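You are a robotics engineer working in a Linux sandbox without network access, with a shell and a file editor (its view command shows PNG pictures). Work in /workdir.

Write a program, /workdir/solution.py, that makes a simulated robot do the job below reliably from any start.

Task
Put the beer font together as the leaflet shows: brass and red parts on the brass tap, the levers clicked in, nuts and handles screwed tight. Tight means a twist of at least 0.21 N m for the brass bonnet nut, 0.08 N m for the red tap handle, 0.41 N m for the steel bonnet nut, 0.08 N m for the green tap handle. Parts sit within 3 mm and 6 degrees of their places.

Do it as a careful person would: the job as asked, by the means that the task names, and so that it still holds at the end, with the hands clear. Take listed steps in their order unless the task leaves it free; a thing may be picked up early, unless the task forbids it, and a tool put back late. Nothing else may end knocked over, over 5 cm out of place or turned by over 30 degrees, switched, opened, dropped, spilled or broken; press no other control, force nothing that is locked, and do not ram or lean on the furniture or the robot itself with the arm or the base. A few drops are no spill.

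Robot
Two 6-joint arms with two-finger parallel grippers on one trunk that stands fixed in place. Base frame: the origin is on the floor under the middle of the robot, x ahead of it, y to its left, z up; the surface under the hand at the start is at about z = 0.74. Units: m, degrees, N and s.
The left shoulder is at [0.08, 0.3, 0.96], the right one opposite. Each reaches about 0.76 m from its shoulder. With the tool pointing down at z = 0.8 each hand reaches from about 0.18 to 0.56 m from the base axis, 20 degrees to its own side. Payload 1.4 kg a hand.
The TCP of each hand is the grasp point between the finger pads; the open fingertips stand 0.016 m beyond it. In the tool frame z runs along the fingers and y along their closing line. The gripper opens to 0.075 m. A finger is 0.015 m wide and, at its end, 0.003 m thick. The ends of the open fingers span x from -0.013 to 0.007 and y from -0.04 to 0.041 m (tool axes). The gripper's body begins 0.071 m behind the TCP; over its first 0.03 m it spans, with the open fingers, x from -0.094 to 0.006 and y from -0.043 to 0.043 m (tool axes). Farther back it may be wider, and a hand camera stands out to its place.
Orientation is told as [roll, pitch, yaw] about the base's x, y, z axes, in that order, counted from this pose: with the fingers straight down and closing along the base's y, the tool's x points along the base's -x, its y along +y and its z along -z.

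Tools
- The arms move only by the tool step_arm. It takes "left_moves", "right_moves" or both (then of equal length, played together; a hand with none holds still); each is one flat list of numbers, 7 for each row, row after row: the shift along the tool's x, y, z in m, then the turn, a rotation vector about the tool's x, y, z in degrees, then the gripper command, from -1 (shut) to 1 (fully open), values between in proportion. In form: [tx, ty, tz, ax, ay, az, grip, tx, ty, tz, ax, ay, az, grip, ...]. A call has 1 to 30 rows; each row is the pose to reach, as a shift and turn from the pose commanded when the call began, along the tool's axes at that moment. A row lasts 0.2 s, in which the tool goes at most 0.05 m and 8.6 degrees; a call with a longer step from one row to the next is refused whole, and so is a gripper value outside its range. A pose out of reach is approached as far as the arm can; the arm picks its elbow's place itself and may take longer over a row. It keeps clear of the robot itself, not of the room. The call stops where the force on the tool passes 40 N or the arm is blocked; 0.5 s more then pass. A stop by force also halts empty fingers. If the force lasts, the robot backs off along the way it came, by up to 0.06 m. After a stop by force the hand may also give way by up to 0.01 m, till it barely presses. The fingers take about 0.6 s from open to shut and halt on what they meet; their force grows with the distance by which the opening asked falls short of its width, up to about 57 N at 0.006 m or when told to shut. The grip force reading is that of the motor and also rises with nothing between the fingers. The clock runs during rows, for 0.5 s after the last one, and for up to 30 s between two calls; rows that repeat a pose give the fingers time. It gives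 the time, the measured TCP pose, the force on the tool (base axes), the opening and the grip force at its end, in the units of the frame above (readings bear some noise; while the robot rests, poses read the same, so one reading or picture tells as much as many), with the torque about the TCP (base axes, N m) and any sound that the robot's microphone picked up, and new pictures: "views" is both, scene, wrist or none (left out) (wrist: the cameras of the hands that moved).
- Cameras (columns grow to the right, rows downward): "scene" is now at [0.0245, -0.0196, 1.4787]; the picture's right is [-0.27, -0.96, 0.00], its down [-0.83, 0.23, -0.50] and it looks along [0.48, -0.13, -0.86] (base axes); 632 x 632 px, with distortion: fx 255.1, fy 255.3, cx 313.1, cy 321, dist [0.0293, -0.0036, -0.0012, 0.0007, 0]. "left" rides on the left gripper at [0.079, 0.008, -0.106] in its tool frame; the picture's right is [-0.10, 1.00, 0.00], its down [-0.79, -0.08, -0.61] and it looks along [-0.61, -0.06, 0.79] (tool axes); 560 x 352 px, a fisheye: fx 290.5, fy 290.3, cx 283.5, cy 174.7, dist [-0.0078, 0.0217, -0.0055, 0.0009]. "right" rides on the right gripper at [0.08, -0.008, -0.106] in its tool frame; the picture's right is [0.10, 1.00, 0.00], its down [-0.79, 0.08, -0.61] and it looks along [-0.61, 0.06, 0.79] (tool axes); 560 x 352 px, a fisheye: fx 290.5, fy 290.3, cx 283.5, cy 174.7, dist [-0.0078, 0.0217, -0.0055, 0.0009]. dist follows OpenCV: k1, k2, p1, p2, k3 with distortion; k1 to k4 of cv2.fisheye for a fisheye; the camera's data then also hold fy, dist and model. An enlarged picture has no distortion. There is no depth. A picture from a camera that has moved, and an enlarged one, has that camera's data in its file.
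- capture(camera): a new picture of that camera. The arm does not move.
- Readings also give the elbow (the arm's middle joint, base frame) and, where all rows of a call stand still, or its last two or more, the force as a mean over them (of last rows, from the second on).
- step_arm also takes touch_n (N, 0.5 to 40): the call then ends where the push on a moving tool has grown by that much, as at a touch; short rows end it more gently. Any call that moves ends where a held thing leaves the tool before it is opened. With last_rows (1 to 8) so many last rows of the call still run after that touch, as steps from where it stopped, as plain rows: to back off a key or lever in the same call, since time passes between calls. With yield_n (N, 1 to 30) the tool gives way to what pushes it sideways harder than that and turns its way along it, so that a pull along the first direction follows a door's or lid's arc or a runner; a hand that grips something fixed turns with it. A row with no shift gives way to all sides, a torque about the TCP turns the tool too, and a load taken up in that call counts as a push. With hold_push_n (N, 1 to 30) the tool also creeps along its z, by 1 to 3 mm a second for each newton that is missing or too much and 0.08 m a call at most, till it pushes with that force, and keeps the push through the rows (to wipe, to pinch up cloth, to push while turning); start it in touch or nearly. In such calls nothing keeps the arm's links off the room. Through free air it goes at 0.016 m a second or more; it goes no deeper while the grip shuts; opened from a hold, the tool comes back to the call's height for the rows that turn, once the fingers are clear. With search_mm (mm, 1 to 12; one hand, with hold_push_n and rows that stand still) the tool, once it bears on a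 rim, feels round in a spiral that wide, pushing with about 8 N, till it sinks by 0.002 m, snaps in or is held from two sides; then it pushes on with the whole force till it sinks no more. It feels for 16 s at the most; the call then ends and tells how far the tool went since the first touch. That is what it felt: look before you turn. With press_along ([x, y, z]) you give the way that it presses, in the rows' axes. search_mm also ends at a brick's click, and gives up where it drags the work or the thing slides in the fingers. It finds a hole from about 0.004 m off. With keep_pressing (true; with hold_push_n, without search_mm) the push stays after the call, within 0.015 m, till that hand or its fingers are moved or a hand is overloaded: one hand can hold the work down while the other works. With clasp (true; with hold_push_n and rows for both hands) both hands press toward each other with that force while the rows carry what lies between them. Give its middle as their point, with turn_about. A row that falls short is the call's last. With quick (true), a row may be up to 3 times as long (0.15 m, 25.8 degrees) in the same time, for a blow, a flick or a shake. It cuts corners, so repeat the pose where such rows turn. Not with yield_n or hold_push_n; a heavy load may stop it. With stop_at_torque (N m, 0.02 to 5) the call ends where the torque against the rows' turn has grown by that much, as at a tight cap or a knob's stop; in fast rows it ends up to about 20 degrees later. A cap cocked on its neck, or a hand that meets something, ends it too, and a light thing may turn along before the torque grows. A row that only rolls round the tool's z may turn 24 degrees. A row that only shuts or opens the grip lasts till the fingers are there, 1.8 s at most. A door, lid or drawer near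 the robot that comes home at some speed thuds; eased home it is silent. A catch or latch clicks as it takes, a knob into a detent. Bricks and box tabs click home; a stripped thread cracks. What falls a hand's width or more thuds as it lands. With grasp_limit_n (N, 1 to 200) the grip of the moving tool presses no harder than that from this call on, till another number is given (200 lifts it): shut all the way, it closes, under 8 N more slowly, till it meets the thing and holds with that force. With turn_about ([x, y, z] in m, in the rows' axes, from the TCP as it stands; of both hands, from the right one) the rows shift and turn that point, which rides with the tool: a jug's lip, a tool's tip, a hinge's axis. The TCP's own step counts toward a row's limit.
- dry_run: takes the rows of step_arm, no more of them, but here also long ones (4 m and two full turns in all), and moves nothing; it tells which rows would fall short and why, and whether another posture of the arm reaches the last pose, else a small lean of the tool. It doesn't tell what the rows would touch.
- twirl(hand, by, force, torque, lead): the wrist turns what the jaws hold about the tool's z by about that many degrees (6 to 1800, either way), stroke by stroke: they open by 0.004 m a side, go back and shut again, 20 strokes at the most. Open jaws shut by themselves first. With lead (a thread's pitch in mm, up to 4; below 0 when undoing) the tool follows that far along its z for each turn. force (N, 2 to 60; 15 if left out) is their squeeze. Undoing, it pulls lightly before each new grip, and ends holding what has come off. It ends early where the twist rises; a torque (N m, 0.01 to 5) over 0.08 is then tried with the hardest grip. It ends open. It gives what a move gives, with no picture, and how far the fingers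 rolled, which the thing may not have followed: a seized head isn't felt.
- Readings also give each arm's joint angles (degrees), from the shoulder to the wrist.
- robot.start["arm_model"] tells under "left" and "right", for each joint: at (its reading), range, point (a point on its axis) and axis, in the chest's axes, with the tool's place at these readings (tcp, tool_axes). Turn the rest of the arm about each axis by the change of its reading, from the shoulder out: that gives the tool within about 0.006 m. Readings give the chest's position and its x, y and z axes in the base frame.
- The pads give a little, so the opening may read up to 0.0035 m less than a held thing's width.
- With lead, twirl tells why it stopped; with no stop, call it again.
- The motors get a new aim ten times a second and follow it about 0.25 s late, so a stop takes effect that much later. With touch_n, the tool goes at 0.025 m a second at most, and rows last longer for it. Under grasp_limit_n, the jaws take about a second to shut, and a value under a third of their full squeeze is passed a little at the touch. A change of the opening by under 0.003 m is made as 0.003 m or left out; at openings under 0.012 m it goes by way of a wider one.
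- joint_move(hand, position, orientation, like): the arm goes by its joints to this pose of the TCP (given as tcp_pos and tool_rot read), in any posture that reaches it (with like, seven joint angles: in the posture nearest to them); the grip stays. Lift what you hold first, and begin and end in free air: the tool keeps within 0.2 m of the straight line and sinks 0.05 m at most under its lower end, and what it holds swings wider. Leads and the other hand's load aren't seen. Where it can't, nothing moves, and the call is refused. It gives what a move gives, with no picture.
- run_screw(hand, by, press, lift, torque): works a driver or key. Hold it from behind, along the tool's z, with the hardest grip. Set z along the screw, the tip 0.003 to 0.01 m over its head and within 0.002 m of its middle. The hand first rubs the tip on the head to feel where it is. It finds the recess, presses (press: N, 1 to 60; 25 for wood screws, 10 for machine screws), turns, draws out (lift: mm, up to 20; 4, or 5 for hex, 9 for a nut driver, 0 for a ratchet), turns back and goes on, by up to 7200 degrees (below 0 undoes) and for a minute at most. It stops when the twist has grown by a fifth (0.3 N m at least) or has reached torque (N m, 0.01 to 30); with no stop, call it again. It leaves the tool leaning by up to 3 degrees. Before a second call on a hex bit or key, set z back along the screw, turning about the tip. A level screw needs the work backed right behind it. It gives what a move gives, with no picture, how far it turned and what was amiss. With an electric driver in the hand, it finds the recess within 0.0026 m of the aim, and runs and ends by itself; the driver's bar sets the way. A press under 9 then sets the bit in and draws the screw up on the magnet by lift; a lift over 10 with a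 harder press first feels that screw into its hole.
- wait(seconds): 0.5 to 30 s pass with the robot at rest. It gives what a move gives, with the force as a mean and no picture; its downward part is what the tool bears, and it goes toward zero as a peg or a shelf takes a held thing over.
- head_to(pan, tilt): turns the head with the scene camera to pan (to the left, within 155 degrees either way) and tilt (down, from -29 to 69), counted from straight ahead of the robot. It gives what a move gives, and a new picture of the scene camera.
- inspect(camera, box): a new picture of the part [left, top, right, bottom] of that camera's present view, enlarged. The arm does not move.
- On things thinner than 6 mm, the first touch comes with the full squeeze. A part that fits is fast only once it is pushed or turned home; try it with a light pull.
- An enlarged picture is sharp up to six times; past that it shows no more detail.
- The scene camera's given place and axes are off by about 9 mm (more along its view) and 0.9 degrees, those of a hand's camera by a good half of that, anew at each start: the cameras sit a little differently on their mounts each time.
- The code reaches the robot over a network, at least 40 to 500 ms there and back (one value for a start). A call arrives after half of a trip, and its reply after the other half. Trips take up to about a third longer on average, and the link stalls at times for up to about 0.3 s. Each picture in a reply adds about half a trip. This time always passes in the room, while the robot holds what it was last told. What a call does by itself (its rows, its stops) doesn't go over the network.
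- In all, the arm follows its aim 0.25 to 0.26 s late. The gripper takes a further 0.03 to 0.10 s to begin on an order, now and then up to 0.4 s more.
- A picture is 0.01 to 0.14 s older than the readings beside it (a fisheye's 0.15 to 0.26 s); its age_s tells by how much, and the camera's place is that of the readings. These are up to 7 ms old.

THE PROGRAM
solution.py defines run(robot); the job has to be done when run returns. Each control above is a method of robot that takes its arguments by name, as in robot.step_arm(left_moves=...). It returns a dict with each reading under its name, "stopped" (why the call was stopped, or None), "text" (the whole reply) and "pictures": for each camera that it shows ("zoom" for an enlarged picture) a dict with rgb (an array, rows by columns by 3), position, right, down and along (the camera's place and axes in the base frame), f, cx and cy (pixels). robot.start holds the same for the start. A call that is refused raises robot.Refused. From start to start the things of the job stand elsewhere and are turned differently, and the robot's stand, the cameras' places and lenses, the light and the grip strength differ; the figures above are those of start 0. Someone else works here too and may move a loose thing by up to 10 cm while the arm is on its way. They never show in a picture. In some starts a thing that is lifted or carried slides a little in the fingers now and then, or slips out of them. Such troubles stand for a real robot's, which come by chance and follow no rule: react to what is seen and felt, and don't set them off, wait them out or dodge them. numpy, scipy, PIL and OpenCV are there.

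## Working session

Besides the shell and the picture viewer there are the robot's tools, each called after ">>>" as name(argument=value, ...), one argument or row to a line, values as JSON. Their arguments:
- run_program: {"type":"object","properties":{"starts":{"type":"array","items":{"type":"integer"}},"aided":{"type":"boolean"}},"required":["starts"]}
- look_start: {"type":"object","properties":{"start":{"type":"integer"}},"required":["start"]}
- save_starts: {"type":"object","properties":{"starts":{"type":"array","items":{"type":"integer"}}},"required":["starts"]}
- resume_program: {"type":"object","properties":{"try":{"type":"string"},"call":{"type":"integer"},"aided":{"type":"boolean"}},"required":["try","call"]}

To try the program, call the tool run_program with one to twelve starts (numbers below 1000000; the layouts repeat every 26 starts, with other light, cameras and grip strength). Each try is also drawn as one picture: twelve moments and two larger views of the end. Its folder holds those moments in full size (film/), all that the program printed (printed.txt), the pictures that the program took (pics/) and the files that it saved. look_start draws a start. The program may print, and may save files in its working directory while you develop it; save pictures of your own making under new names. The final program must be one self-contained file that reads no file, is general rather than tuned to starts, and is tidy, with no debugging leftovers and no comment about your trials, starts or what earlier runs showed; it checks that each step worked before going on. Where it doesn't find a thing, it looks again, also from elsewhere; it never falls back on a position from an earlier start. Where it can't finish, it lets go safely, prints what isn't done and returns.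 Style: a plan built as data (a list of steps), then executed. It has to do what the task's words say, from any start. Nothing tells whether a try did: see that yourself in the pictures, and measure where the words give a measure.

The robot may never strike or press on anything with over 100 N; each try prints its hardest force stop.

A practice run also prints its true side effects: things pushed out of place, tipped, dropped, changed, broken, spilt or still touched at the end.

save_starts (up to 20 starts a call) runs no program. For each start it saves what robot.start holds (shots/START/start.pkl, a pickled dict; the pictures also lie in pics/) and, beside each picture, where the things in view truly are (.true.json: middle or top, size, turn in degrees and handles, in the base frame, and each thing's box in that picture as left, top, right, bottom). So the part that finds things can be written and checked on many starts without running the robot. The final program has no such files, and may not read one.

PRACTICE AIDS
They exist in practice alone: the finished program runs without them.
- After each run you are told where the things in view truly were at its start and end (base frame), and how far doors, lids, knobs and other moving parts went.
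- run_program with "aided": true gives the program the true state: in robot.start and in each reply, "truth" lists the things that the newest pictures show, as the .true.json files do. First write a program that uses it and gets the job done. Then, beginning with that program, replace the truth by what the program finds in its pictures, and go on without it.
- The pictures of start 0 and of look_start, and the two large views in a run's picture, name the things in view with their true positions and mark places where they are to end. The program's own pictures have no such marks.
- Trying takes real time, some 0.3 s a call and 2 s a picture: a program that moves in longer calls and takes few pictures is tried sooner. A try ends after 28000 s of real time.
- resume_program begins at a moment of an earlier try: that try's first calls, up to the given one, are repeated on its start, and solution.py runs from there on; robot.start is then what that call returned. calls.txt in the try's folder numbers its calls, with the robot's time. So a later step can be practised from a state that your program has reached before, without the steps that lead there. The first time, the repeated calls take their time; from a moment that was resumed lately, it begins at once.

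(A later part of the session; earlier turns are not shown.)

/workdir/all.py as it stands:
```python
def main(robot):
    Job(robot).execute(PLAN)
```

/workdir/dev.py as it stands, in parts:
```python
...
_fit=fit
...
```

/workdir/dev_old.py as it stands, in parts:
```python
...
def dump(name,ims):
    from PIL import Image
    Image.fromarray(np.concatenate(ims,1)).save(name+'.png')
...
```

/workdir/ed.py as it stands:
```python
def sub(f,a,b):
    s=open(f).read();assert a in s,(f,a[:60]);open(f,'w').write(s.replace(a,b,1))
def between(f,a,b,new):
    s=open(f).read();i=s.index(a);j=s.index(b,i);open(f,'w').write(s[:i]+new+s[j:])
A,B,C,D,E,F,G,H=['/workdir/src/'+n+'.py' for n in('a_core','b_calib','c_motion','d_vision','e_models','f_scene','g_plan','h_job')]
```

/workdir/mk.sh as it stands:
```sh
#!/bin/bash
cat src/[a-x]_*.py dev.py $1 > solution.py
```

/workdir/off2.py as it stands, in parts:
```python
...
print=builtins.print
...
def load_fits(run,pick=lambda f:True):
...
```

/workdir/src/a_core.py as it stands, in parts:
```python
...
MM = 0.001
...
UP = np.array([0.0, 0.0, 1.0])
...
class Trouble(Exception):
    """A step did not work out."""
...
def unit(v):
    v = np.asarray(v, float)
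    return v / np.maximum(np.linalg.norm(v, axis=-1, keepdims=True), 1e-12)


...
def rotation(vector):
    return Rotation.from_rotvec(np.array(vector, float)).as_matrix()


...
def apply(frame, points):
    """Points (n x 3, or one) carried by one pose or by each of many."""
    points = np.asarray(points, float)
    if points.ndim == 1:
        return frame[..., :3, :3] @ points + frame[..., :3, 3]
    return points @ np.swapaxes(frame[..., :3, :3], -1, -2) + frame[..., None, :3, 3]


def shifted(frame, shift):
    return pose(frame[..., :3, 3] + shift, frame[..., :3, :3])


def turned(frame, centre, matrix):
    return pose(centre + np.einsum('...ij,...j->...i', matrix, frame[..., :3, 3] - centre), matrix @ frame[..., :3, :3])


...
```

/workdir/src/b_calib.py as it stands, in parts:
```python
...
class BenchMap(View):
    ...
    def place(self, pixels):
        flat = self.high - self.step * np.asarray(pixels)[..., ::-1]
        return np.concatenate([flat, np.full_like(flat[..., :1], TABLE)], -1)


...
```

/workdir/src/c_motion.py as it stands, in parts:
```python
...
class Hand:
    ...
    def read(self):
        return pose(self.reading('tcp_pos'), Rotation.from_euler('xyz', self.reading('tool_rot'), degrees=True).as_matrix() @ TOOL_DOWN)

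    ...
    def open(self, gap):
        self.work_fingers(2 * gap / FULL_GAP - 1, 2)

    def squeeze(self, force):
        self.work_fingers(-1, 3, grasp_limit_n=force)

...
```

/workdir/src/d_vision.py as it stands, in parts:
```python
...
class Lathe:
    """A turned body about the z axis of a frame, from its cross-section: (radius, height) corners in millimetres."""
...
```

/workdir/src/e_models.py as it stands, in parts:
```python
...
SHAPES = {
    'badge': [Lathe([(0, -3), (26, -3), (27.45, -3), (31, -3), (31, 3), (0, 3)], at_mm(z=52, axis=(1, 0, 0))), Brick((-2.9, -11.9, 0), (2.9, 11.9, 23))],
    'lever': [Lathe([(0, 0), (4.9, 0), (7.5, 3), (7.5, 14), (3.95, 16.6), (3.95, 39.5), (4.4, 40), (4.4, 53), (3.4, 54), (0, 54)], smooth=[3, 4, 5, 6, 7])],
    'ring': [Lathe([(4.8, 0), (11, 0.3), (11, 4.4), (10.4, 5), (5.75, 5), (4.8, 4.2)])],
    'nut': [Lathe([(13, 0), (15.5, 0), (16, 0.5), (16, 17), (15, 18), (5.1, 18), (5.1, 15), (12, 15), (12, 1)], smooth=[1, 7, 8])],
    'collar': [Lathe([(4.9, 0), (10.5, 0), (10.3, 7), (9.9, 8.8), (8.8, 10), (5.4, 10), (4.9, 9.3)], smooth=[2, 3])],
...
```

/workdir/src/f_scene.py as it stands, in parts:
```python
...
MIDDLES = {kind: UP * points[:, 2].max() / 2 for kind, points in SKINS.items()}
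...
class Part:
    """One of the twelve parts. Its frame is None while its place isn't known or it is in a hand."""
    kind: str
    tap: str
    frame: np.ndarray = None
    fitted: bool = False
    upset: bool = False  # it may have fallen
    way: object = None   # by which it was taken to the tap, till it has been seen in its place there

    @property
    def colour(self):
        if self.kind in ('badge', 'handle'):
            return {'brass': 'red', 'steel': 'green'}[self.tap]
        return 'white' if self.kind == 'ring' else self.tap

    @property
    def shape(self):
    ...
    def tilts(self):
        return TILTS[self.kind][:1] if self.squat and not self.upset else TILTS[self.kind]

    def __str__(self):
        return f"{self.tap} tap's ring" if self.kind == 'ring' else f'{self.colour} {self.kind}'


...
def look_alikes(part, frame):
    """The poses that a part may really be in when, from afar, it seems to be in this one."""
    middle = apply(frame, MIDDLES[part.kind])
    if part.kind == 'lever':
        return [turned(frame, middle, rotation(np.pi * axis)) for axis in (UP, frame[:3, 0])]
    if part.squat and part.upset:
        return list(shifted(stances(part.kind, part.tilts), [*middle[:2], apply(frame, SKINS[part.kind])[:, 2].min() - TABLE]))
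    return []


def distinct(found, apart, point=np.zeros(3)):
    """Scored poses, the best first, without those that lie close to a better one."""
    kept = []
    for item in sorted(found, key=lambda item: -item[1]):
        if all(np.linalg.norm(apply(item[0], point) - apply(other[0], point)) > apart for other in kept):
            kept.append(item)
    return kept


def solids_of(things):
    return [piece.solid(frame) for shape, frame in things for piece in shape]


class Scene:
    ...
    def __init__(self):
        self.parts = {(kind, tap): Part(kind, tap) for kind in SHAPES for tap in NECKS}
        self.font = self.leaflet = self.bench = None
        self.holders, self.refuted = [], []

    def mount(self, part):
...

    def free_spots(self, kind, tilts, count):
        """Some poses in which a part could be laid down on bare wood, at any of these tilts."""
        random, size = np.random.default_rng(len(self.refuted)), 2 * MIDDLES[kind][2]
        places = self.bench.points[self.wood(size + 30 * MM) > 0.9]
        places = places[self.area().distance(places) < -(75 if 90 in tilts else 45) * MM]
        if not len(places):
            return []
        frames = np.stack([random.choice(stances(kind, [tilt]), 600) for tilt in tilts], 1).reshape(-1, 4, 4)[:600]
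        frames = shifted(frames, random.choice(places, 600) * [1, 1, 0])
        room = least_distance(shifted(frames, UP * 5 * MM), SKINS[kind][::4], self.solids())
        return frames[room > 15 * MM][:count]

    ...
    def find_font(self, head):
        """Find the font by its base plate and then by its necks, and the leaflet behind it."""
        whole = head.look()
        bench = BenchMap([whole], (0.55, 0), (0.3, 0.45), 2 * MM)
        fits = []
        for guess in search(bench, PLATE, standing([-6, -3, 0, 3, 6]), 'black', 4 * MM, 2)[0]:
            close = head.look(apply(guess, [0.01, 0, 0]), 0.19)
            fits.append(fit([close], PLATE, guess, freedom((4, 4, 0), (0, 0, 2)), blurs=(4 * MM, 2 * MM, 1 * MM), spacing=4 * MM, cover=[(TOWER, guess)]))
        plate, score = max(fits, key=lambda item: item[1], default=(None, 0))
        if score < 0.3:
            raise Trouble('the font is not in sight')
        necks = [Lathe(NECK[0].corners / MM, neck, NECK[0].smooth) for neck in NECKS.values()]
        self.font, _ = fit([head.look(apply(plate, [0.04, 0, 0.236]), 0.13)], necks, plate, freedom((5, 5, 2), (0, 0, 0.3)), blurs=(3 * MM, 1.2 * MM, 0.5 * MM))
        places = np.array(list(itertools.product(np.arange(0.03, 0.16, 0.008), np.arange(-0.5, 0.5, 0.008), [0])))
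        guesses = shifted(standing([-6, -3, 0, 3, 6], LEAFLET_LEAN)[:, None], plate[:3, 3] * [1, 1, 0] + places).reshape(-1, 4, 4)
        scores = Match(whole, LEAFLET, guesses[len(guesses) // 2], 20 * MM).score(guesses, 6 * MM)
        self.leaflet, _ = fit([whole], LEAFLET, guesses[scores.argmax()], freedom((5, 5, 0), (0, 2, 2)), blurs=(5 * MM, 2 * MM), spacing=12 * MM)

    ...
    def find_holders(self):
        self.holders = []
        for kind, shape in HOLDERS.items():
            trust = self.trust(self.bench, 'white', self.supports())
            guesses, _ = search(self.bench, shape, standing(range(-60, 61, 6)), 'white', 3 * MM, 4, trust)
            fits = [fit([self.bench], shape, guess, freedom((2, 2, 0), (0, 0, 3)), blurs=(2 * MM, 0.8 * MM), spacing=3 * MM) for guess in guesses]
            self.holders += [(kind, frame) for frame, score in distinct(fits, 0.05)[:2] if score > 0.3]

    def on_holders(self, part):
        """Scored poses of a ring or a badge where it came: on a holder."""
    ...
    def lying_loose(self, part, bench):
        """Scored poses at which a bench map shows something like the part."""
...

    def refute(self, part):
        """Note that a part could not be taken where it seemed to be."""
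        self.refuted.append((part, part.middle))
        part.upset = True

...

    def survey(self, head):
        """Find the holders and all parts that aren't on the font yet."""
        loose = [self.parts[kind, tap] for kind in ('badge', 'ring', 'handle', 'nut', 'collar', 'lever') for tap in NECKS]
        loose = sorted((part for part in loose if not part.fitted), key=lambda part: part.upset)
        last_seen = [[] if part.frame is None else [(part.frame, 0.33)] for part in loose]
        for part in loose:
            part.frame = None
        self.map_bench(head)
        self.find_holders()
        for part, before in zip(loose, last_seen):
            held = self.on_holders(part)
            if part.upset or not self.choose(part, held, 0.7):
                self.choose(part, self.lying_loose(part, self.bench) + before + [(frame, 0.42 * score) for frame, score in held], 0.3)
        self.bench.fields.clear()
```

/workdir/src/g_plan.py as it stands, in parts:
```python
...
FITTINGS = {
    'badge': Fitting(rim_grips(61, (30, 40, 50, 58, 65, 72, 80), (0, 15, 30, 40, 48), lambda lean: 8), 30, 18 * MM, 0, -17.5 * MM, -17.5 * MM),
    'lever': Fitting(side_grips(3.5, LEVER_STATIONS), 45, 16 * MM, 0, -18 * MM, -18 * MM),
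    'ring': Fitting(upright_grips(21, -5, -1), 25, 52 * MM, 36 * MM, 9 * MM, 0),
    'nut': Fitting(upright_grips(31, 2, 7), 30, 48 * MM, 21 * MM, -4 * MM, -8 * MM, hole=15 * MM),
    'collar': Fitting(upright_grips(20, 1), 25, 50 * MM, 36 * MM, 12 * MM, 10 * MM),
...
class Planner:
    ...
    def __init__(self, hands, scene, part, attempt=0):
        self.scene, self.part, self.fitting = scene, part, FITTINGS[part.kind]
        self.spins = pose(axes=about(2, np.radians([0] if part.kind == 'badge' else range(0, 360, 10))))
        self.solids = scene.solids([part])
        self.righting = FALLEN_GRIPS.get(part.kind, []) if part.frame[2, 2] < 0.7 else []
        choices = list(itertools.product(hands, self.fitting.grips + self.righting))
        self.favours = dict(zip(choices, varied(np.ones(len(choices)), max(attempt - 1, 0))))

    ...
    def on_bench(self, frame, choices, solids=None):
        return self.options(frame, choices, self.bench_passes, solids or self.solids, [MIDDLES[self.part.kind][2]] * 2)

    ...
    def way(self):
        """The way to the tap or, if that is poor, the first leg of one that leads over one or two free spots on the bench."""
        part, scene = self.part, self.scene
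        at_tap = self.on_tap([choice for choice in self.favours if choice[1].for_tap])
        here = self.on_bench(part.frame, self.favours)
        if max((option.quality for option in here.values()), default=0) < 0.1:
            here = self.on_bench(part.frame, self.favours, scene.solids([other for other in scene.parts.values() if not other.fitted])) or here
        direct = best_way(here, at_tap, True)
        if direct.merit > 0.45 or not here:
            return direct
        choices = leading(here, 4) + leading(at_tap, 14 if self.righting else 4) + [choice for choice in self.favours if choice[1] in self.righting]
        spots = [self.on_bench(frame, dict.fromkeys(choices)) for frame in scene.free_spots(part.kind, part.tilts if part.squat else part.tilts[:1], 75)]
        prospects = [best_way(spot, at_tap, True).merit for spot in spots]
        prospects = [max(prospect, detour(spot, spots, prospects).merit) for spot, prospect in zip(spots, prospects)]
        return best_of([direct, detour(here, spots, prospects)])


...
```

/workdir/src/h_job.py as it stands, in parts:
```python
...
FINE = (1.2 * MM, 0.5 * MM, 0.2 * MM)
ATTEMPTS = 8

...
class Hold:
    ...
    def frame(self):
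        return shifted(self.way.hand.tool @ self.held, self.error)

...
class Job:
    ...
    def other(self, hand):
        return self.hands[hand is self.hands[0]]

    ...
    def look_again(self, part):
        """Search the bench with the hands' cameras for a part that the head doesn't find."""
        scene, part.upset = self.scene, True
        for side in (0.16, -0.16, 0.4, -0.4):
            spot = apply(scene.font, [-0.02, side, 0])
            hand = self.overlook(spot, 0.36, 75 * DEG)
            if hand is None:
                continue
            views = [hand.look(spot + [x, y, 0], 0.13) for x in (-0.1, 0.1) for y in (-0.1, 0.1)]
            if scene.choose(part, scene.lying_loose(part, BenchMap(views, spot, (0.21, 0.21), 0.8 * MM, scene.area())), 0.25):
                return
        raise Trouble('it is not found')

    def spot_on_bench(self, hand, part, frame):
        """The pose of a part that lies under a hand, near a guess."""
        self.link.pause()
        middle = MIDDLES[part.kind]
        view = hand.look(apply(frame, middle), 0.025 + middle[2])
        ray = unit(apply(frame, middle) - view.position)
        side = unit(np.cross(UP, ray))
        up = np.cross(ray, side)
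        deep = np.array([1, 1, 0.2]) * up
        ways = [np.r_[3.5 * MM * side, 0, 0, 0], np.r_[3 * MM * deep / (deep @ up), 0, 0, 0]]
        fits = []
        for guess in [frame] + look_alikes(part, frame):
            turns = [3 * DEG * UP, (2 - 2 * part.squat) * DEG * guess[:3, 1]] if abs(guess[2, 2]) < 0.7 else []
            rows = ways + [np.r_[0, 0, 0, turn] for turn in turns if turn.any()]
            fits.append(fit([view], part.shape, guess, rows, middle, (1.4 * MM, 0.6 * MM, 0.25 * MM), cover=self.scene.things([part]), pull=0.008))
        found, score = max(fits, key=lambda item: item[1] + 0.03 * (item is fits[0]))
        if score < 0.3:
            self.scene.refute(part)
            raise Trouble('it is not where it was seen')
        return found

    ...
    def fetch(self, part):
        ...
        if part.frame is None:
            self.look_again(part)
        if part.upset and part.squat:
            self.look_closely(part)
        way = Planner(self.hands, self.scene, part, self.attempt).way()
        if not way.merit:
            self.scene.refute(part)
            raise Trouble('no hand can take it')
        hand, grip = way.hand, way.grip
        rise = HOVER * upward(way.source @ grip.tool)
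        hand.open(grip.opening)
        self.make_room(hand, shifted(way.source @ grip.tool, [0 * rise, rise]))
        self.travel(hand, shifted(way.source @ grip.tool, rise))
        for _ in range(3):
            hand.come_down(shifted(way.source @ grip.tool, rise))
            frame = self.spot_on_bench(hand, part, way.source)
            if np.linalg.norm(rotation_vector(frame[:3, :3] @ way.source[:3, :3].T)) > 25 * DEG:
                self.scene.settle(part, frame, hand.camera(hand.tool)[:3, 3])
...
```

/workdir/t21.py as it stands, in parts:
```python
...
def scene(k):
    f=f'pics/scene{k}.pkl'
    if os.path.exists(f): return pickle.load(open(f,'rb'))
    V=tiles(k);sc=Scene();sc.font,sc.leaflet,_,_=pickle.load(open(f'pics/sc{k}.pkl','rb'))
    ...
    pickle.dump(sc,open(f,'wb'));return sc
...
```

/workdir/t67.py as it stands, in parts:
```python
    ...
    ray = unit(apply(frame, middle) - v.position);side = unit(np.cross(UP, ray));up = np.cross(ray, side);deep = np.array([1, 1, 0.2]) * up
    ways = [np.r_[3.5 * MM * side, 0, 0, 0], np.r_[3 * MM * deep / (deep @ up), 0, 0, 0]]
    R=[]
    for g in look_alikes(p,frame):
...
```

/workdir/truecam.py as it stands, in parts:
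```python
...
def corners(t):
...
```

```bash
cd /workdir && cat > t73.py <<'E'
exec(open('off2.py').read())
import sys
for run in sorted(os.listdir('runs')):
    if not run.startswith(('038','043')) or not os.path.exists(f'runs/{run}/fits.pkl'): continue
    F=load_fits(run,lambda f:f['who']=='spot_on_bench' and len(f['shape'])==2 and f['shape'][1][0]=='Brick' and f['frame'][2,2]>0.9)
    for f in F:
        v=f['views'][0];ray=unit(apply(f['frame'],f['centre'])-v.position)
        P,s=_fit([v],f['shape'],f['frame'],list(f['ways'])+[np.r_[5*MM*ray,0,0,0]],f['centre'],(2*MM,0.8*MM,0.25*MM),cover=f['cover'],pull=0.008)
        print(run,f['n'],'old %.2f'%f['s'],(f['P']-f['frame'])[:3,3]*1000,'new %.2f'%s,(P-f['frame'])[:3,3]*1000,'depth %.1f'%((P-f['P'])[:3,3]@ray*1000),'ray',ray.round(2))
E
python3 t73.py
```

```text
038_start10 98 old 0.46 [-1.   1.  -0.5] new 0.66 [ 1.7  0.4 -1.5] depth 2.9 ray [ 0.9  0.  -0.4]
038_start10 135 old 0.35 [-2.9 -3.2 -1.8] new 0.68 [ 1.7 -2.8 -3.6] depth 4.9 ray [ 0.9  0.3 -0.4]
038_start10 138 old 0.36 [-0.1 -0.2 -0.1] new 0.70 [ 4.6  0.3 -1.9] depth 4.9 ray [ 0.9  0.3 -0.4]
038_start11 100 old 0.52 [-3.   2.8 -1.1] new 0.68 [-1.6  3.4 -1.6] depth 1.6 ray [ 0.9  0.5 -0.2]
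038_start11 103 old 0.48 [0.4 0.2 0.3] new 0.67 [ 1.9  0.9 -0.2] depth 1.7 ray [ 0.9  0.5 -0.2]
038_start11 136 old 0.37 [-1.8 -1.2 -1.4] new 0.72 [ 2.2 -0.3 -2.9] depth 4.4 ray [ 1.   0.1 -0.3]
038_start12 96 old 0.36 [ 0.8  4.2 -1.6] new 0.74 [ 3.   3.7 -2.1] depth 2.3 ray [ 1.  -0.2 -0. ]
038_start12 99 old 0.36 [-0.1 -0.1 -0.5] new 0.73 [ 2.2 -0.5 -1. ] depth 2.3 ray [ 1.  -0.2 -0. ]
038_start12 143 old 0.32 [-1.4 -1.7 -1.1] new 0.74 [ 2.4 -1.1 -3.1] depth 4.3 ray [ 0.9  0.2 -0.3]
038_start4 112 old 0.72 [ 0.3 -0.   0.2] new 0.67 [ 0.5 -0.1  0.1] depth 0.2 ray [ 0.9 -0.3 -0.4]
038_start4 156 old 0.38 [-0.3 -1.  -0.4] new 0.67 [ 1.8 -0.1 -1.4] depth 2.5 ray [ 0.9  0.2 -0.2]
038_start7 101 old 0.39 [-0.1  0.2 -0.1] new 0.72 [ 2.5  0.2 -1. ] depth 2.6 ray [ 1.   0.  -0.1]
038_start7 138 old 0.34 [-0.6 -3.2 -1.2] new 0.74 [ 3.3 -2.8 -2.7] depth 4.1 ray [ 1.   0.1 -0.2]
038_start8 108 old 0.41 [-1.1  1.  -0.6] new 0.67 [ 1.7  0.3 -1.9] depth 3.0 ray [ 0.9  0.  -0.3]
038_start8 140 old 0.34 [-3.  -1.5 -2. ] new 0.74 [ 0.7 -1.2 -3.7] depth 4.0 ray [ 1.  -0.1 -0.3]
043_start0 104 old 0.72 [0.  1.4 0.2] new 0.66 [0.3 1.4 0.1] depth 0.3 ray [ 0.9  0.2 -0.3]
043_start0 138 old 0.41 [-2.2 -1.5 -1.1] new 0.69 [ 1.  -0.7 -2.3] depth 3.4 ray [ 0.9 -0.  -0.4]
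043_start13 100 old 0.28 [-1.9  1.3 -1.4] new 0.70 [ 2.5  1.4 -3.5] depth 4.8 ray [ 1.   0.  -0.3]
043_start14 100 old 0.71 [0.2 1.9 0.1] new 0.71 [1.  1.9 0. ] depth 0.9 ray [ 1.  -0.  -0.1]
043_start14 132 old 0.42 [ 1.  -3.2  0.1] new 0.68 [ 3.3 -2.  -0.9] depth 2.8 ray [ 0.9  0.2 -0.3]
043_start15 98 old 0.34 [-0.6  1.8 -1.2] new 0.61 [ 2.7  1.  -2.5] depth 3.7 ray [ 0.9 -0.3 -0.2]
043_start15 151 old 0.36 [-1.7 -3.  -1.1] new 0.75 [ 1.4 -2.3 -2.7] depth 3.5 ray [ 0.9  0.  -0.3]
043_start33 102 old 0.41 [ 0.3  3.1 -0.4] new 0.65 [ 2.6  2.9 -1. ] depth 2.4 ray [ 1.  -0.1 -0.1]
043_start33 150 old 0.30 [-2.  -2.  -2.3] new 0.68 [ 1.8 -1.6 -3.8] depth 4.0 ray [ 1.   0.1 -0.2]
043_start35 98 old 0.44 [-0.1  2.4 -0. ] new 0.67 [ 2.3  1.9 -1.3] depth 2.7 ray [ 0.9  0.  -0.4]
043_start35 130 old 0.35 [ 0.  -1.9 -0.8] new 0.71 [ 1.6 -0.8 -1.5] depth 2.0 ray [ 0.9  0.4 -0.2]
```

```bash
cd /workdir && cat > t74.py <<'E'
exec(open('off2.py').read())
import sys
for run in ('038_start10','038_start12','043_start0','043_start14','043_start33'):
    F=load_fits(run,lambda f:f['who']=='observe' and len(f['shape'])==2 and f['shape'][1][0]=='Brick')
    for f in F[0:20:8]:
        out=[]
        for sc in (0.96,0.97,0.98,0.99,1,1.01):
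            L=f['shape'][0];sh=[Lathe(L.corners/MM*[sc,1],L.frame),f['shape'][1]]
            P,s=_fit(f['views'],sh,f['P'],f['ways'],f['centre'],FINE,cover=f['cover'])
            out.append(s)
        print(run,f['n'],'%.2f'%f['s'],' '.join('%.2f'%s for s in out))
E
python3 t74.py
```

```text
038_start10 109 0.58 0.47 0.55 0.61 0.65 0.61 0.52
038_start10 125 0.53 0.38 0.34 0.43 0.52 0.53 0.49
038_start10 160 0.58 0.34 0.41 0.45 0.54 0.59 0.57
038_start12 109 0.50 0.41 0.45 0.53 0.57 0.54 0.49
038_start12 125 0.59 0.41 0.45 0.55 0.60 0.59 0.53
038_start12 158 0.62 0.39 0.45 0.52 0.63 0.62 0.50
043_start0 115 0.65 0.48 0.49 0.59 0.66 0.63 0.53
043_start0 148 0.45 0.39 0.52 0.60 0.64 0.61 0.45
043_start0 164 0.65 0.40 0.39 0.50 0.63 0.65 0.60
043_start14 110 0.58 0.41 0.51 0.58 0.58 0.53 0.45
043_start14 144 0.42 0.41 0.45 0.50 0.54 0.52 0.45
043_start14 160 0.59 0.41 0.45 0.55 0.60 0.60 0.56
043_start33 112 0.54 0.41 0.44 0.48 0.51 0.51 0.47
043_start33 128 0.62 0.41 0.46 0.56 0.65 0.63 0.56
043_start33 161 0.45 0.40 0.49 0.53 0.55 0.50 0.47
```

```bash
cd /workdir && cat > t75.py <<'E'
exec(open('off2.py').read())
import sys,collections
R=collections.defaultdict(list)
def kind_of(sh):
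    for k,s in SHAPES.items():
        if len(s)==len(sh) and s[0].corners.shape==sh[0].corners.shape and np.allclose(s[0].corners,sh[0].corners,atol=0.001): return k
for run in sorted(os.listdir('runs')):
    if not run.startswith(('038','043')) or not os.path.exists(f'runs/{run}/fits.pkl'): continue
    F=load_fits(run,lambda f:f['who']=='spot_on_bench');seen=set()
    for f in F:
        k=kind_of(f['shape'])
        if f['n'] in seen or k=='badge' or f['s']<0.2: continue
        seen.add(f['n'])
        v=f['views'][0];ray=unit(apply(f['frame'],f['centre'])-v.position)
        P,s=_fit([v],f['shape'],f['frame'],list(f['ways'])+[np.r_[3*MM*ray,0,0,0]],f['centre'],(1.4*MM,0.6*MM,0.25*MM),cover=f['cover'],pull=0.008)
        R[k].append((f['s'],s,(apply(P,f['centre'])-apply(f['P'],f['centre']))@ray*1000,(apply(P,f['centre'])-apply(f['frame'],f['centre']))[2]*1000))
for k,v in R.items():
    a=np.array(v);np.set_printoptions(precision=2);print(k,len(a),'old',np.percentile(a[:,0],[0,10,50]),'new',np.percentile(a[:,1],[0,10,50]),'depth',a[:,2].mean().round(1),a[:,2].std().round(1),'z',a[:,3].mean().round(1),a[:,3].std().round(1))
E
python3 t75.py
```

```text
lever 39 old [0.32 0.36 0.5 ] new [0.33 0.36 0.52] depth 0.6 1.5 z -0.4 1.4
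ring 24 old [0.37 0.45 0.51] new [0.47 0.51 0.53] depth -1.1 2.1 z 1.0 1.5
nut 27 old [0.35 0.48 0.63] new [0.53 0.61 0.71] depth -0.3 2.3 z 0.4 1.8
collar 27 old [0.37 0.55 0.66] new [0.57 0.6  0.69] depth -1.4 2.4 z 0.9 1.9
None 20 old [0.34 0.46 0.52] new [0.41 0.49 0.57] depth 1.7 2.0 z -1.1 1.6
handle 15 old [0.47 0.49 0.55] new [0.5  0.51 0.61] depth -2.7 1.4 z 2.3 1.2
```

```bash
cd /workdir && cat > t76.py <<'E'
exec(open('off2.py').read())
import sys,collections
R=collections.defaultdict(list)
def kind_of(sh):
    for k,s in SHAPES.items():
        if len(s)==len(sh) and s[0].corners.shape==sh[0].corners.shape and np.allclose(s[0].corners,sh[0].corners,atol=0.001): return k
rng=np.random.default_rng(0)
for run in sorted(os.listdir('runs')):
    if not run.startswith(('043',)) or not os.path.exists(f'runs/{run}/fits.pkl'): continue
    F=load_fits(run,lambda f:f['who']=='spot_on_bench');seen=set()
    for f in F:
        k=kind_of(f['shape'])
        if f['n'] in seen or f['s']<0.2: continue
        seen.add(f['n'])
        v=f['views'][0];ray=unit(apply(f['frame'],f['centre'])-v.position)
        ways=np.array(list(f['ways'])+[np.r_[(5 if k=='badge' else 1.5)*MM*ray,0,0,0]])
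        P,s=_fit([v],f['shape'],f['frame'],ways,f['centre'],(1.4*MM,0.6*MM,0.25*MM),cover=f['cover'],pull=0.008)
        for d in (8,14,22):
            a=rng.uniform(0,7);G=shifted(P,d*MM*np.array([np.cos(a),np.sin(a),0]))
            P1,s1=_fit([v],f['shape'],G,ways,f['centre'],(1.4*MM,0.6*MM,0.25*MM),cover=f['cover'],pull=0.008)
            w=ways.copy();w[:2]*=3
            if k=='badge': w[2]*=2
            P2,s2=_fit([v],f['shape'],G,w,f['centre'],(2.8*MM,1.4*MM,0.6*MM,0.25*MM),cover=f['cover'],pull=0.008)
            e=lambda Q:np.linalg.norm(apply(Q,f['centre'])-apply(P,f['centre']))*1000
            R[k,d].append((s,s1,e(P1),s2,e(P2)))
pickle.dump(dict(R),open('t76.pkl','wb'))
for k,v in sorted(R.items()):
    a=np.array(v);print(k,len(a),'true %.2f'%a[:,0].min(),'| narrow ok',(a[:,2]<3).sum(),'wrong scores',np.sort(a[a[:,2]>=3,1])[::-1][:5].round(2).tolist(),'| wide ok',(a[:,4]<3).sum(),'wrong',np.sort(a[a[:,4]>=3,3])[::-1][:5].round(2).tolist())
E
python3 t76.py
```

```text
('badge', 8) 11 true 0.61 | narrow ok 11 wrong scores [] | wide ok 11 wrong []
('badge', 14) 11 true 0.61 | narrow ok 11 wrong scores [] | wide ok 11 wrong []
('badge', 22) 11 true 0.61 | narrow ok 10 wrong scores [0.07] | wide ok 11 wrong []
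('collar', 8) 14 true 0.46 | narrow ok 14 wrong scores [] | wide ok 14 wrong []
('collar', 14) 14 true 0.46 | narrow ok 11 wrong scores [0.66, 0.55, 0.23] | wide ok 9 wrong [0.66, 0.55, 0.51, 0.49, 0.44]
('collar', 22) 14 true 0.46 | narrow ok 0 wrong scores [0.63, 0.32, 0.24, 0.2, 0.15] | wide ok 9 wrong [0.56, 0.43, 0.39, 0.37, 0.31]
('handle', 8) 15 true 0.47 | narrow ok 15 wrong scores [] | wide ok 15 wrong []
('handle', 14) 15 true 0.47 | narrow ok 7 wrong scores [0.5, 0.5, 0.33, 0.32, 0.3] | wide ok 13 wrong [0.51, 0.49]
('handle', 22) 15 true 0.47 | narrow ok 0 wrong scores [0.49, 0.42, 0.34, 0.31, 0.3] | wide ok 11 wrong [0.69, 0.64, 0.5, 0.47]
('lever', 8) 16 true 0.33 | narrow ok 16 wrong scores [] | wide ok 16 wrong []
('lever', 14) 16 true 0.33 | narrow ok 10 wrong scores [0.41, 0.37, 0.24, 0.22, 0.19] | wide ok 15 wrong [0.41]
('lever', 22) 16 true 0.33 | narrow ok 0 wrong scores [0.32, 0.26, 0.24, 0.2, 0.2] | wide ok 15 wrong [0.32]
('nut', 8) 11 true 0.67 | narrow ok 11 wrong scores [] | wide ok 11 wrong []
('nut', 14) 11 true 0.67 | narrow ok 11 wrong scores [] | wide ok 9 wrong [0.54, 0.39]
('nut', 22) 11 true 0.67 | narrow ok 4 wrong scores [0.2, 0.18, 0.17, 0.15, 0.1] | wide ok 11 wrong []
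('ring', 8) 12 true 0.49 | narrow ok 12 wrong scores [] | wide ok 11 wrong [0.49]
('ring', 14) 12 true 0.49 | narrow ok 8 wrong scores [0.55, 0.54, 0.51, 0.38] | wide ok 7 wrong [0.53, 0.49, 0.47, 0.44, 0.43]
('ring', 22) 12 true 0.49 | narrow ok 1 wrong scores [0.37, 0.35, 0.24, 0.19, 0.17] | wide ok 2 wrong [0.62, 0.48, 0.45, 0.44, 0.4]
```

```bash
cd /workdir && cat > p2.py <<'E'
from ed import *
sub(E,"Lathe([(0, -3), (26, -3), (27.45, -3), (31, -3), (31, 3), (0, 3)]","Lathe([(0, -3), (25.8, -3), (27.3, -3), (30.8, -3), (30.8, 3), (0, 3)]")
sub(F,'''    upset: bool = False  # it may have fallen
    way: object = None   # by which it was taken to the tap, till it has been seen in its place there
''','''    touched: bool = False
    upset: bool = False  # it may have fallen over
    misses: tuple = ()   # the places at which a hand could not take it
    way: object = None   # by which it was taken to the tap, till it has been seen in its place there
''')
sub(F,'''    def __str__(self):
''','''    def refute(self):
        """Note that it could not be taken where it seemed to be."""
        self.misses, self.upset = (*self.misses, self.middle), True

    def choose(self, found, least):
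        """Take the best of some scored poses, if it is good enough. Each miss counts against its place."""
        def merit(frame, score):
            return score * 0.6 ** sum(np.linalg.norm(apply(frame, MIDDLES[self.kind]) - place) < 15 * MM for place in self.misses)

        best = max(found, key=lambda item: merit(*item), default=None)
        if best is not None and merit(*best) > least:
            self.frame = best[0]
        return self.frame is not None

    def __str__(self):
''')
between(F,"    def refute(self, part):","    def survey(self, head):","")
sub(F,'''            held = self.on_holders(part)
            if part.upset or not self.choose(part, held, 0.7):
                self.choose(part, self.lying_loose(part, self.bench) + before + [(frame, 0.42 * score) for frame, score in held], 0.3)
''','''            held = [(frame, score * (0.42 if part.touched else 1)) for frame, score in self.on_holders(part)]
            if not part.choose(held, 0.7):
                part.choose(self.lying_loose(part, self.bench) + before + held, 0.3)
''')
sub(F,"        self.holders, self.refuted = [], []\n","        self.holders = []\n")
sub(F,"    def free_spots(self, kind, tilts, count):","    def free_spots(self, kind, tilts, count, seed):")
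sub(F,"np.random.default_rng(len(self.refuted))","np.random.default_rng(seed)")
sub(F,'''    if part.kind == 'lever':
        return [turned(frame, middle, rotation(np.pi * axis)) for axis in (UP, frame[:3, 0])]
''','''    slid = [shifted(frame, way * 14 * MM * frame[:3, 2]) for way in (1, -1)]
    if part.kind == 'lever':
        return slid + [turned(frame, middle, rotation(np.pi * axis)) for axis in (UP, frame[:3, 0])]
    if part.kind == 'handle':
        return slid
''')
between(F,"def distinct(found","def solids_of",'''def distinct(found, apart):
    """Scored poses, the best first, without those that lie close to a better one."""
    kept = []
    for item in sorted(found, key=lambda item: -item[1]):
        if all(np.linalg.norm((item[0] - other[0])[:3, 3]) > apart for other in kept):
            kept.append(item)
    return kept


''')
sub(G,"        self.scene, self.part, self.fitting = scene, part, FITTINGS[part.kind]\n","        self.scene, self.part, self.fitting, self.attempt = scene, part, FITTINGS[part.kind], attempt\n")
sub(G,'''        spots = [self.on_bench(frame, dict.fromkeys(choices)) for frame in scene.free_spots(part.kind, part.tilts if part.squat else part.tilts[:1], 75)]
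''','''        frames = scene.free_spots(part.kind, part.tilts if part.squat else part.tilts[:1], 75, self.attempt)
        spots = [self.on_bench(frame, dict.fromkeys(choices)) for frame in frames]
''')
s=open(H).read().replace("self.scene.refute(part)","part.refute()");open(H,'w').write(s)
sub(H,"            if scene.choose(part, scene.lying_loose(","            if part.choose(scene.lying_loose(")
sub(H,'''                return
        raise Trouble('it is not found')''','''                return
        part.misses = ()
        raise Trouble('it is not found')''')
sub(H,'''        ways = [np.r_[3.5 * MM * side, 0, 0, 0], np.r_[3 * MM * deep / (deep @ up), 0, 0, 0]]
''','''        ways = [np.r_[MM * way, 0, 0, 0] for way in (3.5 * side, 3 * deep / (deep @ up), (5 if part.kind == 'badge' else 1.5) * ray)]
''')
sub(H,"        if score < 0.3:\n            part.refute()","        if score < 0.26:\n            part.refute()")
sub(H,'''        hand, grip = way.hand, way.grip
        hand.squeeze(''','''        hand, grip, part.touched = way.hand, way.grip, True
        hand.squeeze(''')
sub(H,"ATTEMPTS = 8","ATTEMPTS = 10")
E
python3 p2.py; grep -n "refute\|\.choose\|distinct" src/*.py dev.py t66.py t67.py
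```

```text
src/f_scene.py:63:    def refute(self):
src/f_scene.py:114:def distinct(found, apart):
src/f_scene.py:248:            self.holders += [(kind, frame) for frame, score in distinct(fits, 0.05)[:2] if score > 0.3]
src/f_scene.py:298:            if not part.choose(held, 0.7):
src/f_scene.py:299:                part.choose(self.lying_loose(part, self.bench) + before + held, 0.3)
src/h_job.py:156:            if part.choose(scene.lying_loose(part, BenchMap(views, spot, (0.21, 0.21), 0.8 * MM, scene.area())), 0.25):
src/h_job.py:178:            part.refute()
src/h_job.py:196:            part.refute()
src/h_job.py:226:            part.refute()
```

```bash
cd /workdir && ./mk.sh all.py && python3 -c "import ast;ast.parse(open('solution.py').read())" && rm -rf runs/007_* runs/010_* runs/01[1-9]_*
```

```text
(no output)
```

>>> run_program(
  starts=[13,53,54,55,57,58],
  aided=true,
)

```text
start 13: the program ran to its end; ended at 1842 s after 886 calls; force stops 0; side effects: none; picture: runs/044_start13/film.png
truly, at the start (base frame, m): white bearing ring middle [0.363, 0.243, 0.767], turned 96.0 degrees; brass collar middle [0.523, 0.213, 0.745], turned -52.0 degrees; red beer badge middle [0.438, 0.213, 0.797], turned -93.0 degrees; white bearing ring middle [0.322, -0.337, 0.767], turned 89.0 degrees; steel collar middle [0.296, -0.456, 0.745], turned -180.0 degrees; green beer badge middle [0.496, -0.381, 0.797], turned -102.0 degrees; brass tap lever middle [0.325, 0.33, 0.746], turned 135.0 degrees; brass bonnet nut middle [0.32, 0.025, 0.749], turned -153.0 degrees; red tap handle middle [0.487, 0.268, 0.762], turned 48.0 degrees; steel tap lever middle [0.455, -0.537, 0.746], turned -61.0 degrees; steel bonnet nut middle [0.338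, -0.047, 0.749], turned 0.0 degrees; green tap handle middle [0.354, -0.163, 0.752], turned -137.0 degrees; brass parts holder middle [0.364, 0.238, 0.757], turned -84.0 degrees; red badge holder middle [0.439, 0.243, 0.755], turned -93.0 degrees; steel parts holder middle [0.322, -0.342, 0.757], turned -91.0 degrees; green badge holder middle [0.503, -0.351, 0.755], turned -102.0 degrees
truly, at the end (base frame, m): white bearing ring middle [0.478, -0.028, 0.978], turned 75.0 degrees; brass collar middle [0.478, -0.028, 0.991], turned -143.0 degrees; red beer badge middle [0.562, -0.028, 1.017], turned -90.0 degrees; white bearing ring middle [0.478, -0.152, 0.978], turned -173.0 degrees; steel collar middle [0.478, -0.152, 0.991], turned -50.0 degrees; green beer badge middle [0.562, -0.152, 1.017], turned -90.0 degrees; brass tap lever middle [0.478, -0.028, 0.985], turned 36.0 degrees; brass bonnet nut middle [0.478, -0.028, 0.977], turned 148.0 degrees; red tap handle middle [0.478, -0.028, 1.044], turned 100.0 degrees; steel tap lever middle [0.478, -0.152, 0.985], turned 138.0 degrees; steel bonnet nut middle [0.478, -0.152, 0.977], turned 27.0 degrees; green tap handle middle [0.478, -0.152, 1.044], turned 166.0 degrees; folded teal t-shirt middle [0.207, 0.601, 0.79], turned -90.0 degrees; folded teal t-shirt middle [0.206, 0.596, 0.77], turned -89.0 degrees; brush strip middle [0.294, -0.712, 0.826], turned -90.0 degrees; folded teal t-shirt middle [0.211, 0.602, 0.75], turned -91.0 degrees
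[886] PRINT The beer font is put together.

start 53: the program ran to its end; ended at 1822 s after 868 calls; force stops 0; side effects: none; picture: runs/044_start53/film.png
truly, at the start (base frame, m): white bearing ring middle [0.39, 0.185, 0.767], turned 90.0 degrees; brass collar middle [0.409, 0.293, 0.745], turned 42.0 degrees; red beer badge middle [0.612, 0.101, 0.797], turned -109.0 degrees; white bearing ring middle [0.449, -0.424, 0.767], turned 88.0 degrees; steel collar middle [0.341, -0.492, 0.745], turned 50.0 degrees; green beer badge middle [0.537, -0.492, 0.797], turned -96.0 degrees; brass tap lever middle [0.337, 0.189, 0.746], turned 100.0 degrees; brass bonnet nut middle [0.356, 0.042, 0.749], turned 167.0 degrees; red tap handle middle [0.569, 0.267, 0.752], turned -168.0 degrees; steel tap lever middle [0.338, -0.343, 0.746], turned -163.0 degrees; steel bonnet nut middle [0.491, -0.308, 0.749], turned 99.0 degrees; green tap handle middle [0.445, -0.274, 0.752], turned 99.0 degrees; brass parts holder middle [0.39, 0.18, 0.757], turned -90.0 degrees; steel parts holder middle [0.449, -0.429, 0.757], turned -92.0 degrees; green badge holder middle [0.54, -0.462, 0.755], turned -96.0 degrees; leaflet middle [0.674, -0.435, 0.888], turned -90.0 degrees
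truly, at the end (base frame, m): white bearing ring middle [0.528, -0.028, 0.978], turned 108.0 degrees; brass collar middle [0.528, -0.028, 0.991], turned 83.0 degrees; red beer badge middle [0.612, -0.028, 1.017], turned -90.0 degrees; steel collar middle [0.528, -0.152, 0.991], turned 151.0 degrees; green beer badge middle [0.612, -0.152, 1.017], turned -91.0 degrees; brass tap lever middle [0.528, -0.028, 0.985], turned 95.0 degrees; brass bonnet nut middle [0.528, -0.028, 0.977], turned -154.0 degrees; red tap handle middle [0.528, -0.028, 1.044], turned 103.0 degrees; steel tap lever middle [0.528, -0.152, 0.985], turned 135.0 degrees; steel bonnet nut middle [0.528, -0.152, 0.977], turned -12.0 degrees; green tap handle middle [0.528, -0.152, 1.044], turned -142.0 degrees; folded teal t-shirt middle [0.257, 0.601, 0.79], turned -90.0 degrees; folded teal t-shirt middle [0.256, 0.596, 0.77], turned -89.0 degrees; folded teal t-shirt middle [0.261, 0.602, 0.75], turned -91.0 degrees; brush strip middle [0.344, -0.712, 0.826], turned -90.0 degrees; brush strip middle [0.344, -0.764, 0.826], turned -90.0 degrees
[868] PRINT The beer font is put together.

start 54: the program ran to its end; ended at 1918 s after 906 calls; force stops 0; side effects: none; picture: runs/044_start54/film.png
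truly, at the start (base frame, m): white bearing ring middle [0.396, 0.168, 0.767], turned 100.0 degrees; brass collar middle [0.348, -0.034, 0.745], turned 83.0 degrees; red beer badge middle [0.528, 0.065, 0.797], turned -64.0 degrees; white bearing ring middle [0.364, -0.397, 0.767], turned 80.0 degrees; steel collar middle [0.425, -0.572, 0.745], turned -14.0 degrees; green beer badge middle [0.502, -0.485, 0.797], turned -91.0 degrees; brass tap lever middle [0.361, -0.084, 0.746], turned 170.0 degrees; brass bonnet nut middle [0.559, 0.269, 0.749], turned 152.0 degrees; red tap handle middle [0.595, 0.209, 0.752], turned -174.0 degrees; steel tap lever middle [0.392, -0.025, 0.746], turned -158.0 degrees; steel bonnet nut middle [0.569, -0.314, 0.749], turned -27.0 degrees; green tap handle middle [0.322, -0.201, 0.751], turned 145.0 degrees; steel parts holder middle [0.363, -0.402, 0.757], turned -100.0 degrees; brass parts holder middle [0.396, 0.163, 0.757], turned -80.0 degrees; green badge holder middle [0.502, -0.455, 0.755], turned -91.0 degrees; red badge holder middle [0.515, 0.092, 0.755], turned -64.0 degrees
truly, at the end (base frame, m): brass collar middle [0.528, -0.078, 0.991], turned 155.0 degrees; red beer badge middle [0.61, -0.078, 1.017], turned -90.0 degrees; white bearing ring middle [0.528, -0.202, 0.978], turned -162.0 degrees; steel collar middle [0.528, -0.202, 0.991], turned 126.0 degrees; green beer badge middle [0.612, -0.202, 1.017], turned -90.0 degrees; brass tap lever middle [0.528, -0.078, 0.985], turned 155.0 degrees; brass bonnet nut middle [0.528, -0.078, 0.977], turned 121.0 degrees; red tap handle middle [0.528, -0.078, 1.044], turned 76.0 degrees; steel tap lever middle [0.528, -0.202, 0.985], turned 146.0 degrees; steel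 bonnet nut middle [0.528, -0.202, 0.977], turned -50.0 degrees; green tap handle middle [0.528, -0.202, 1.044], turned 126.0 degrees; folded teal t-shirt middle [0.257, 0.551, 0.79], turned -90.0 degrees; folded teal t-shirt middle [0.256, 0.546, 0.77], turned -89.0 degrees; folded teal t-shirt middle [0.261, 0.552, 0.75], turned -91.0 degrees; brush strip middle [0.344, -0.762, 0.826], turned -90.0 degrees; steel parts holder middle [0.363, -0.402, 0.757], turned -100.0 degrees
[906] PRINT The beer font is put together.

start 55: the program ran to its end; ended at 1945 s after 965 calls; force stops 0; side effects: none; picture: runs/044_start55/film.png
truly, at the start (base frame, m): white bearing ring middle [0.366, 0.318, 0.767], turned 86.0 degrees; brass collar middle [0.527, 0.213, 0.745], turned -56.0 degrees; red beer badge middle [0.509, 0.31, 0.797], turned -75.0 degrees; white bearing ring middle [0.405, -0.282, 0.767], turned 97.0 degrees; steel collar middle [0.565, -0.226, 0.745], turned 109.0 degrees; green beer badge middle [0.526, -0.39, 0.797], turned -68.0 degrees; brass tap lever middle [0.574, 0.292, 0.746], turned -158.0 degrees; brass bonnet nut middle [0.407, 0.18, 0.749], turned 121.0 degrees; red tap handle middle [0.473, 0.176, 0.752], turned -68.0 degrees; steel tap lever middle [0.33, -0.193, 0.746], turned -61.0 degrees; steel bonnet nut middle [0.364, 0.115, 0.749], turned -164.0 degrees; green tap handle middle [0.438, -0.194, 0.752], turned 56.0 degrees; steel parts holder middle [0.406, -0.287, 0.757], turned -83.0 degrees; brass parts holder middle [0.365, 0.313, 0.757], turned -94.0 degrees; red badge holder middle [0.501, 0.339, 0.755], turned -75.0 degrees; green badge holder middle [0.515, -0.362, 0.755], turned -68.0 degrees
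truly, at the end (base frame, m): white bearing ring middle [0.528, 0.072, 0.978], turned 143.0 degrees; brass collar middle [0.528, 0.072, 0.991], turned 33.0 degrees; red beer badge middle [0.612, 0.072, 1.017], turned -90.0 degrees; steel collar middle [0.528, -0.052, 0.991], turned 168.0 degrees; green beer badge middle [0.612, -0.052, 1.017], turned -90.0 degrees; brass tap lever middle [0.528, 0.072, 0.985], turned 132.0 degrees; brass bonnet nut middle [0.528, 0.072, 0.977], turned 143.0 degrees; red tap handle middle [0.528, 0.072, 1.044], turned -94.0 degrees; steel bonnet nut middle [0.528, -0.052, 0.977], turned -131.0 degrees; green tap handle middle [0.528, -0.052, 1.044], turned -170.0 degrees; brush strip middle [0.344, -0.612, 0.826], turned -90.0 degrees; brush strip middle [0.344, -0.664, 0.826], turned -90.0 degrees; brush strip middle [0.344, -0.716, 0.826], turned -90.0 degrees; folded teal t-shirt middle [0.257, 0.701, 0.79], turned -90.0 degrees; folded teal t-shirt middle [0.256, 0.696, 0.77], turned -89.0 degrees; grey pot ring middle [0.175, -0.7, 0.757], turned 90.0 degrees
[792] PRINT fit the green handle: the arm did not get there: stopped in row 5 (right hand): the held thing lef
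[798] PRINT fit the green handle: it slipped from the fingers
[965] PRINT The beer font is put together.

start 57: the program ran to its end; ended at 1876 s after 989 calls; force stops 0; side effects: none; picture: runs/044_start57/film.png
truly, at the start (base frame, m): white bearing ring middle [0.41, 0.139, 0.767], turned 87.0 degrees; brass collar middle [0.522, 0.079, 0.745], turned -65.0 degrees; red beer badge middle [0.633, 0.131, 0.797], turned -55.0 degrees; white bearing ring middle [0.399, -0.421, 0.767], turned 91.0 degrees; steel collar middle [0.485, -0.497, 0.745], turned -80.0 degrees; green beer badge middle [0.574, -0.533, 0.797], turned -111.0 degrees; brass tap lever middle [0.363, -0.046, 0.745], turned 113.0 degrees; brass bonnet nut middle [0.446, -0.153, 0.749], turned -88.0 degrees; red tap handle middle [0.631, -0.001, 0.756], turned 21.0 degrees; steel tap lever middle [0.378, -0.32, 0.746], turned 178.0 degrees; steel bonnet nut middle [0.39, -0.114, 0.749], turned -136.0 degrees; green tap handle middle [0.458, -0.087, 0.765], turned 120.0 degrees; steel parts holder middle [0.4, -0.426, 0.757], turned -89.0 degrees; brass parts holder middle [0.41, 0.134, 0.757], turned -93.0 degrees; folded teal t-shirt middle [0.307, 0.551, 0.79], turned -90.0 degrees; folded teal t-shirt middle [0.306, 0.546, 0.77], turned -89.0 degrees
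truly, at the end (base frame, m): white bearing ring middle [0.579, -0.078, 0.978], turned 117.0 degrees; brass collar middle [0.578, -0.078, 0.991], turned -75.0 degrees; red beer badge middle [0.662, -0.078, 1.017], turned -91.0 degrees; white bearing ring middle [0.578, -0.202, 0.978], turned -161.0 degrees; steel collar middle [0.578, -0.202, 0.991], turned 38.0 degrees; green beer badge middle [0.662, -0.202, 1.017], turned -91.0 degrees; brass bonnet nut middle [0.578, -0.078, 0.977], turned -133.0 degrees; red tap handle middle [0.578, -0.078, 1.044], turned 77.0 degrees; steel tap lever middle [0.578, -0.202, 0.985], turned 164.0 degrees; steel bonnet nut middle [0.578, -0.202, 0.977], turned -175.0 degrees; green tap handle middle [0.578, -0.202, 1.044], turned -176.0 degrees; folded teal t-shirt middle [0.307, 0.551, 0.79], turned -90.0 degrees; folded teal t-shirt middle [0.306, 0.546, 0.77], turned -89.0 degrees; folded teal t-shirt middle [0.311, 0.552, 0.75], turned -91.0 degrees; brush strip middle [0.394, -0.762, 0.826], turned -90.0 degrees; steel parts holder middle [0.4, -0.426, 0.757], turned -89.0 degrees
[989] PRINT The beer font is put together.

start 58: the program ran to its end; ended at 2236 s after 1091 calls; force stops 0; side effects: none; picture: runs/044_start58/film.png
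truly, at the start (base frame, m): white bearing ring middle [0.49, 0.285, 0.767], turned 90.0 degrees; brass collar middle [0.489, 0.381, 0.745], turned 172.0 degrees; red beer badge middle [0.667, 0.287, 0.797], turned -97.0 degrees; white bearing ring middle [0.486, -0.293, 0.767], turned 78.0 degrees; steel collar middle [0.437, -0.172, 0.745], turned -134.0 degrees; green beer badge middle [0.592, -0.339, 0.797], turned -80.0 degrees; brass tap lever middle [0.423, 0.396, 0.746], turned 142.0 degrees; brass bonnet nut middle [0.477, 0.064, 0.749], turned -93.0 degrees; red tap handle middle [0.426, 0.231, 0.752], turned 151.0 degrees; steel tap lever middle [0.488, -0.348, 0.762], turned -135.0 degrees; steel bonnet nut middle [0.556, -0.437, 0.749], turned -179.0 degrees; green tap handle middle [0.605, -0.185, 0.752], turned -134.0 degrees; steel parts holder middle [0.485, -0.298, 0.757], turned -102.0 degrees; brass parts holder middle [0.49, 0.28, 0.757], turned -90.0 degrees; green badge holder middle [0.587, -0.309, 0.755], turned -80.0 degrees; red badge holder middle [0.671, 0.316, 0.755], turned -97.0 degrees
truly, at the end (base frame, m): white bearing ring middle [0.628, 0.072, 0.978], turned 147.0 degrees; brass collar middle [0.628, 0.072, 0.991], turned -138.0 degrees; red beer badge middle [0.712, 0.072, 1.017], turned -90.0 degrees; steel collar middle [0.628, -0.052, 0.991], turned -62.0 degrees; green beer badge middle [0.712, -0.052, 1.017], turned -90.0 degrees; brass tap lever middle [0.628, 0.072, 0.985], turned 114.0 degrees; brass bonnet nut middle [0.628, 0.072, 0.977], turned -102.0 degrees; red tap handle middle [0.628, 0.072, 1.044], turned -121.0 degrees; steel tap lever middle [0.628, -0.052, 0.985], turned 160.0 degrees; steel bonnet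 nut middle [0.628, -0.052, 0.977], turned -100.0 degrees; green tap handle middle [0.628, -0.052, 1.044], turned -170.0 degrees; brush strip middle [0.444, -0.612, 0.826], turned -90.0 degrees; folded teal t-shirt middle [0.357, 0.701, 0.79], turned -90.0 degrees; grey pot ring middle [0.275, -0.7, 0.757], turned 90.0 degrees; folded teal t-shirt middle [0.356, 0.696, 0.77], turned -89.0 degrees; brush strip middle [0.444, -0.664, 0.826], turned -90.0 degrees
[406] PRINT fit the red handle: the tap is not clearly in sight
[425] PRINT fit the red handle: the tap is not clearly in sight
[469] PRINT fit the red handle: the tap is not clearly in sight
[484] PRINT fit the red handle: the tap is not clearly in sight
[1091] PRINT The beer font is put together.
```

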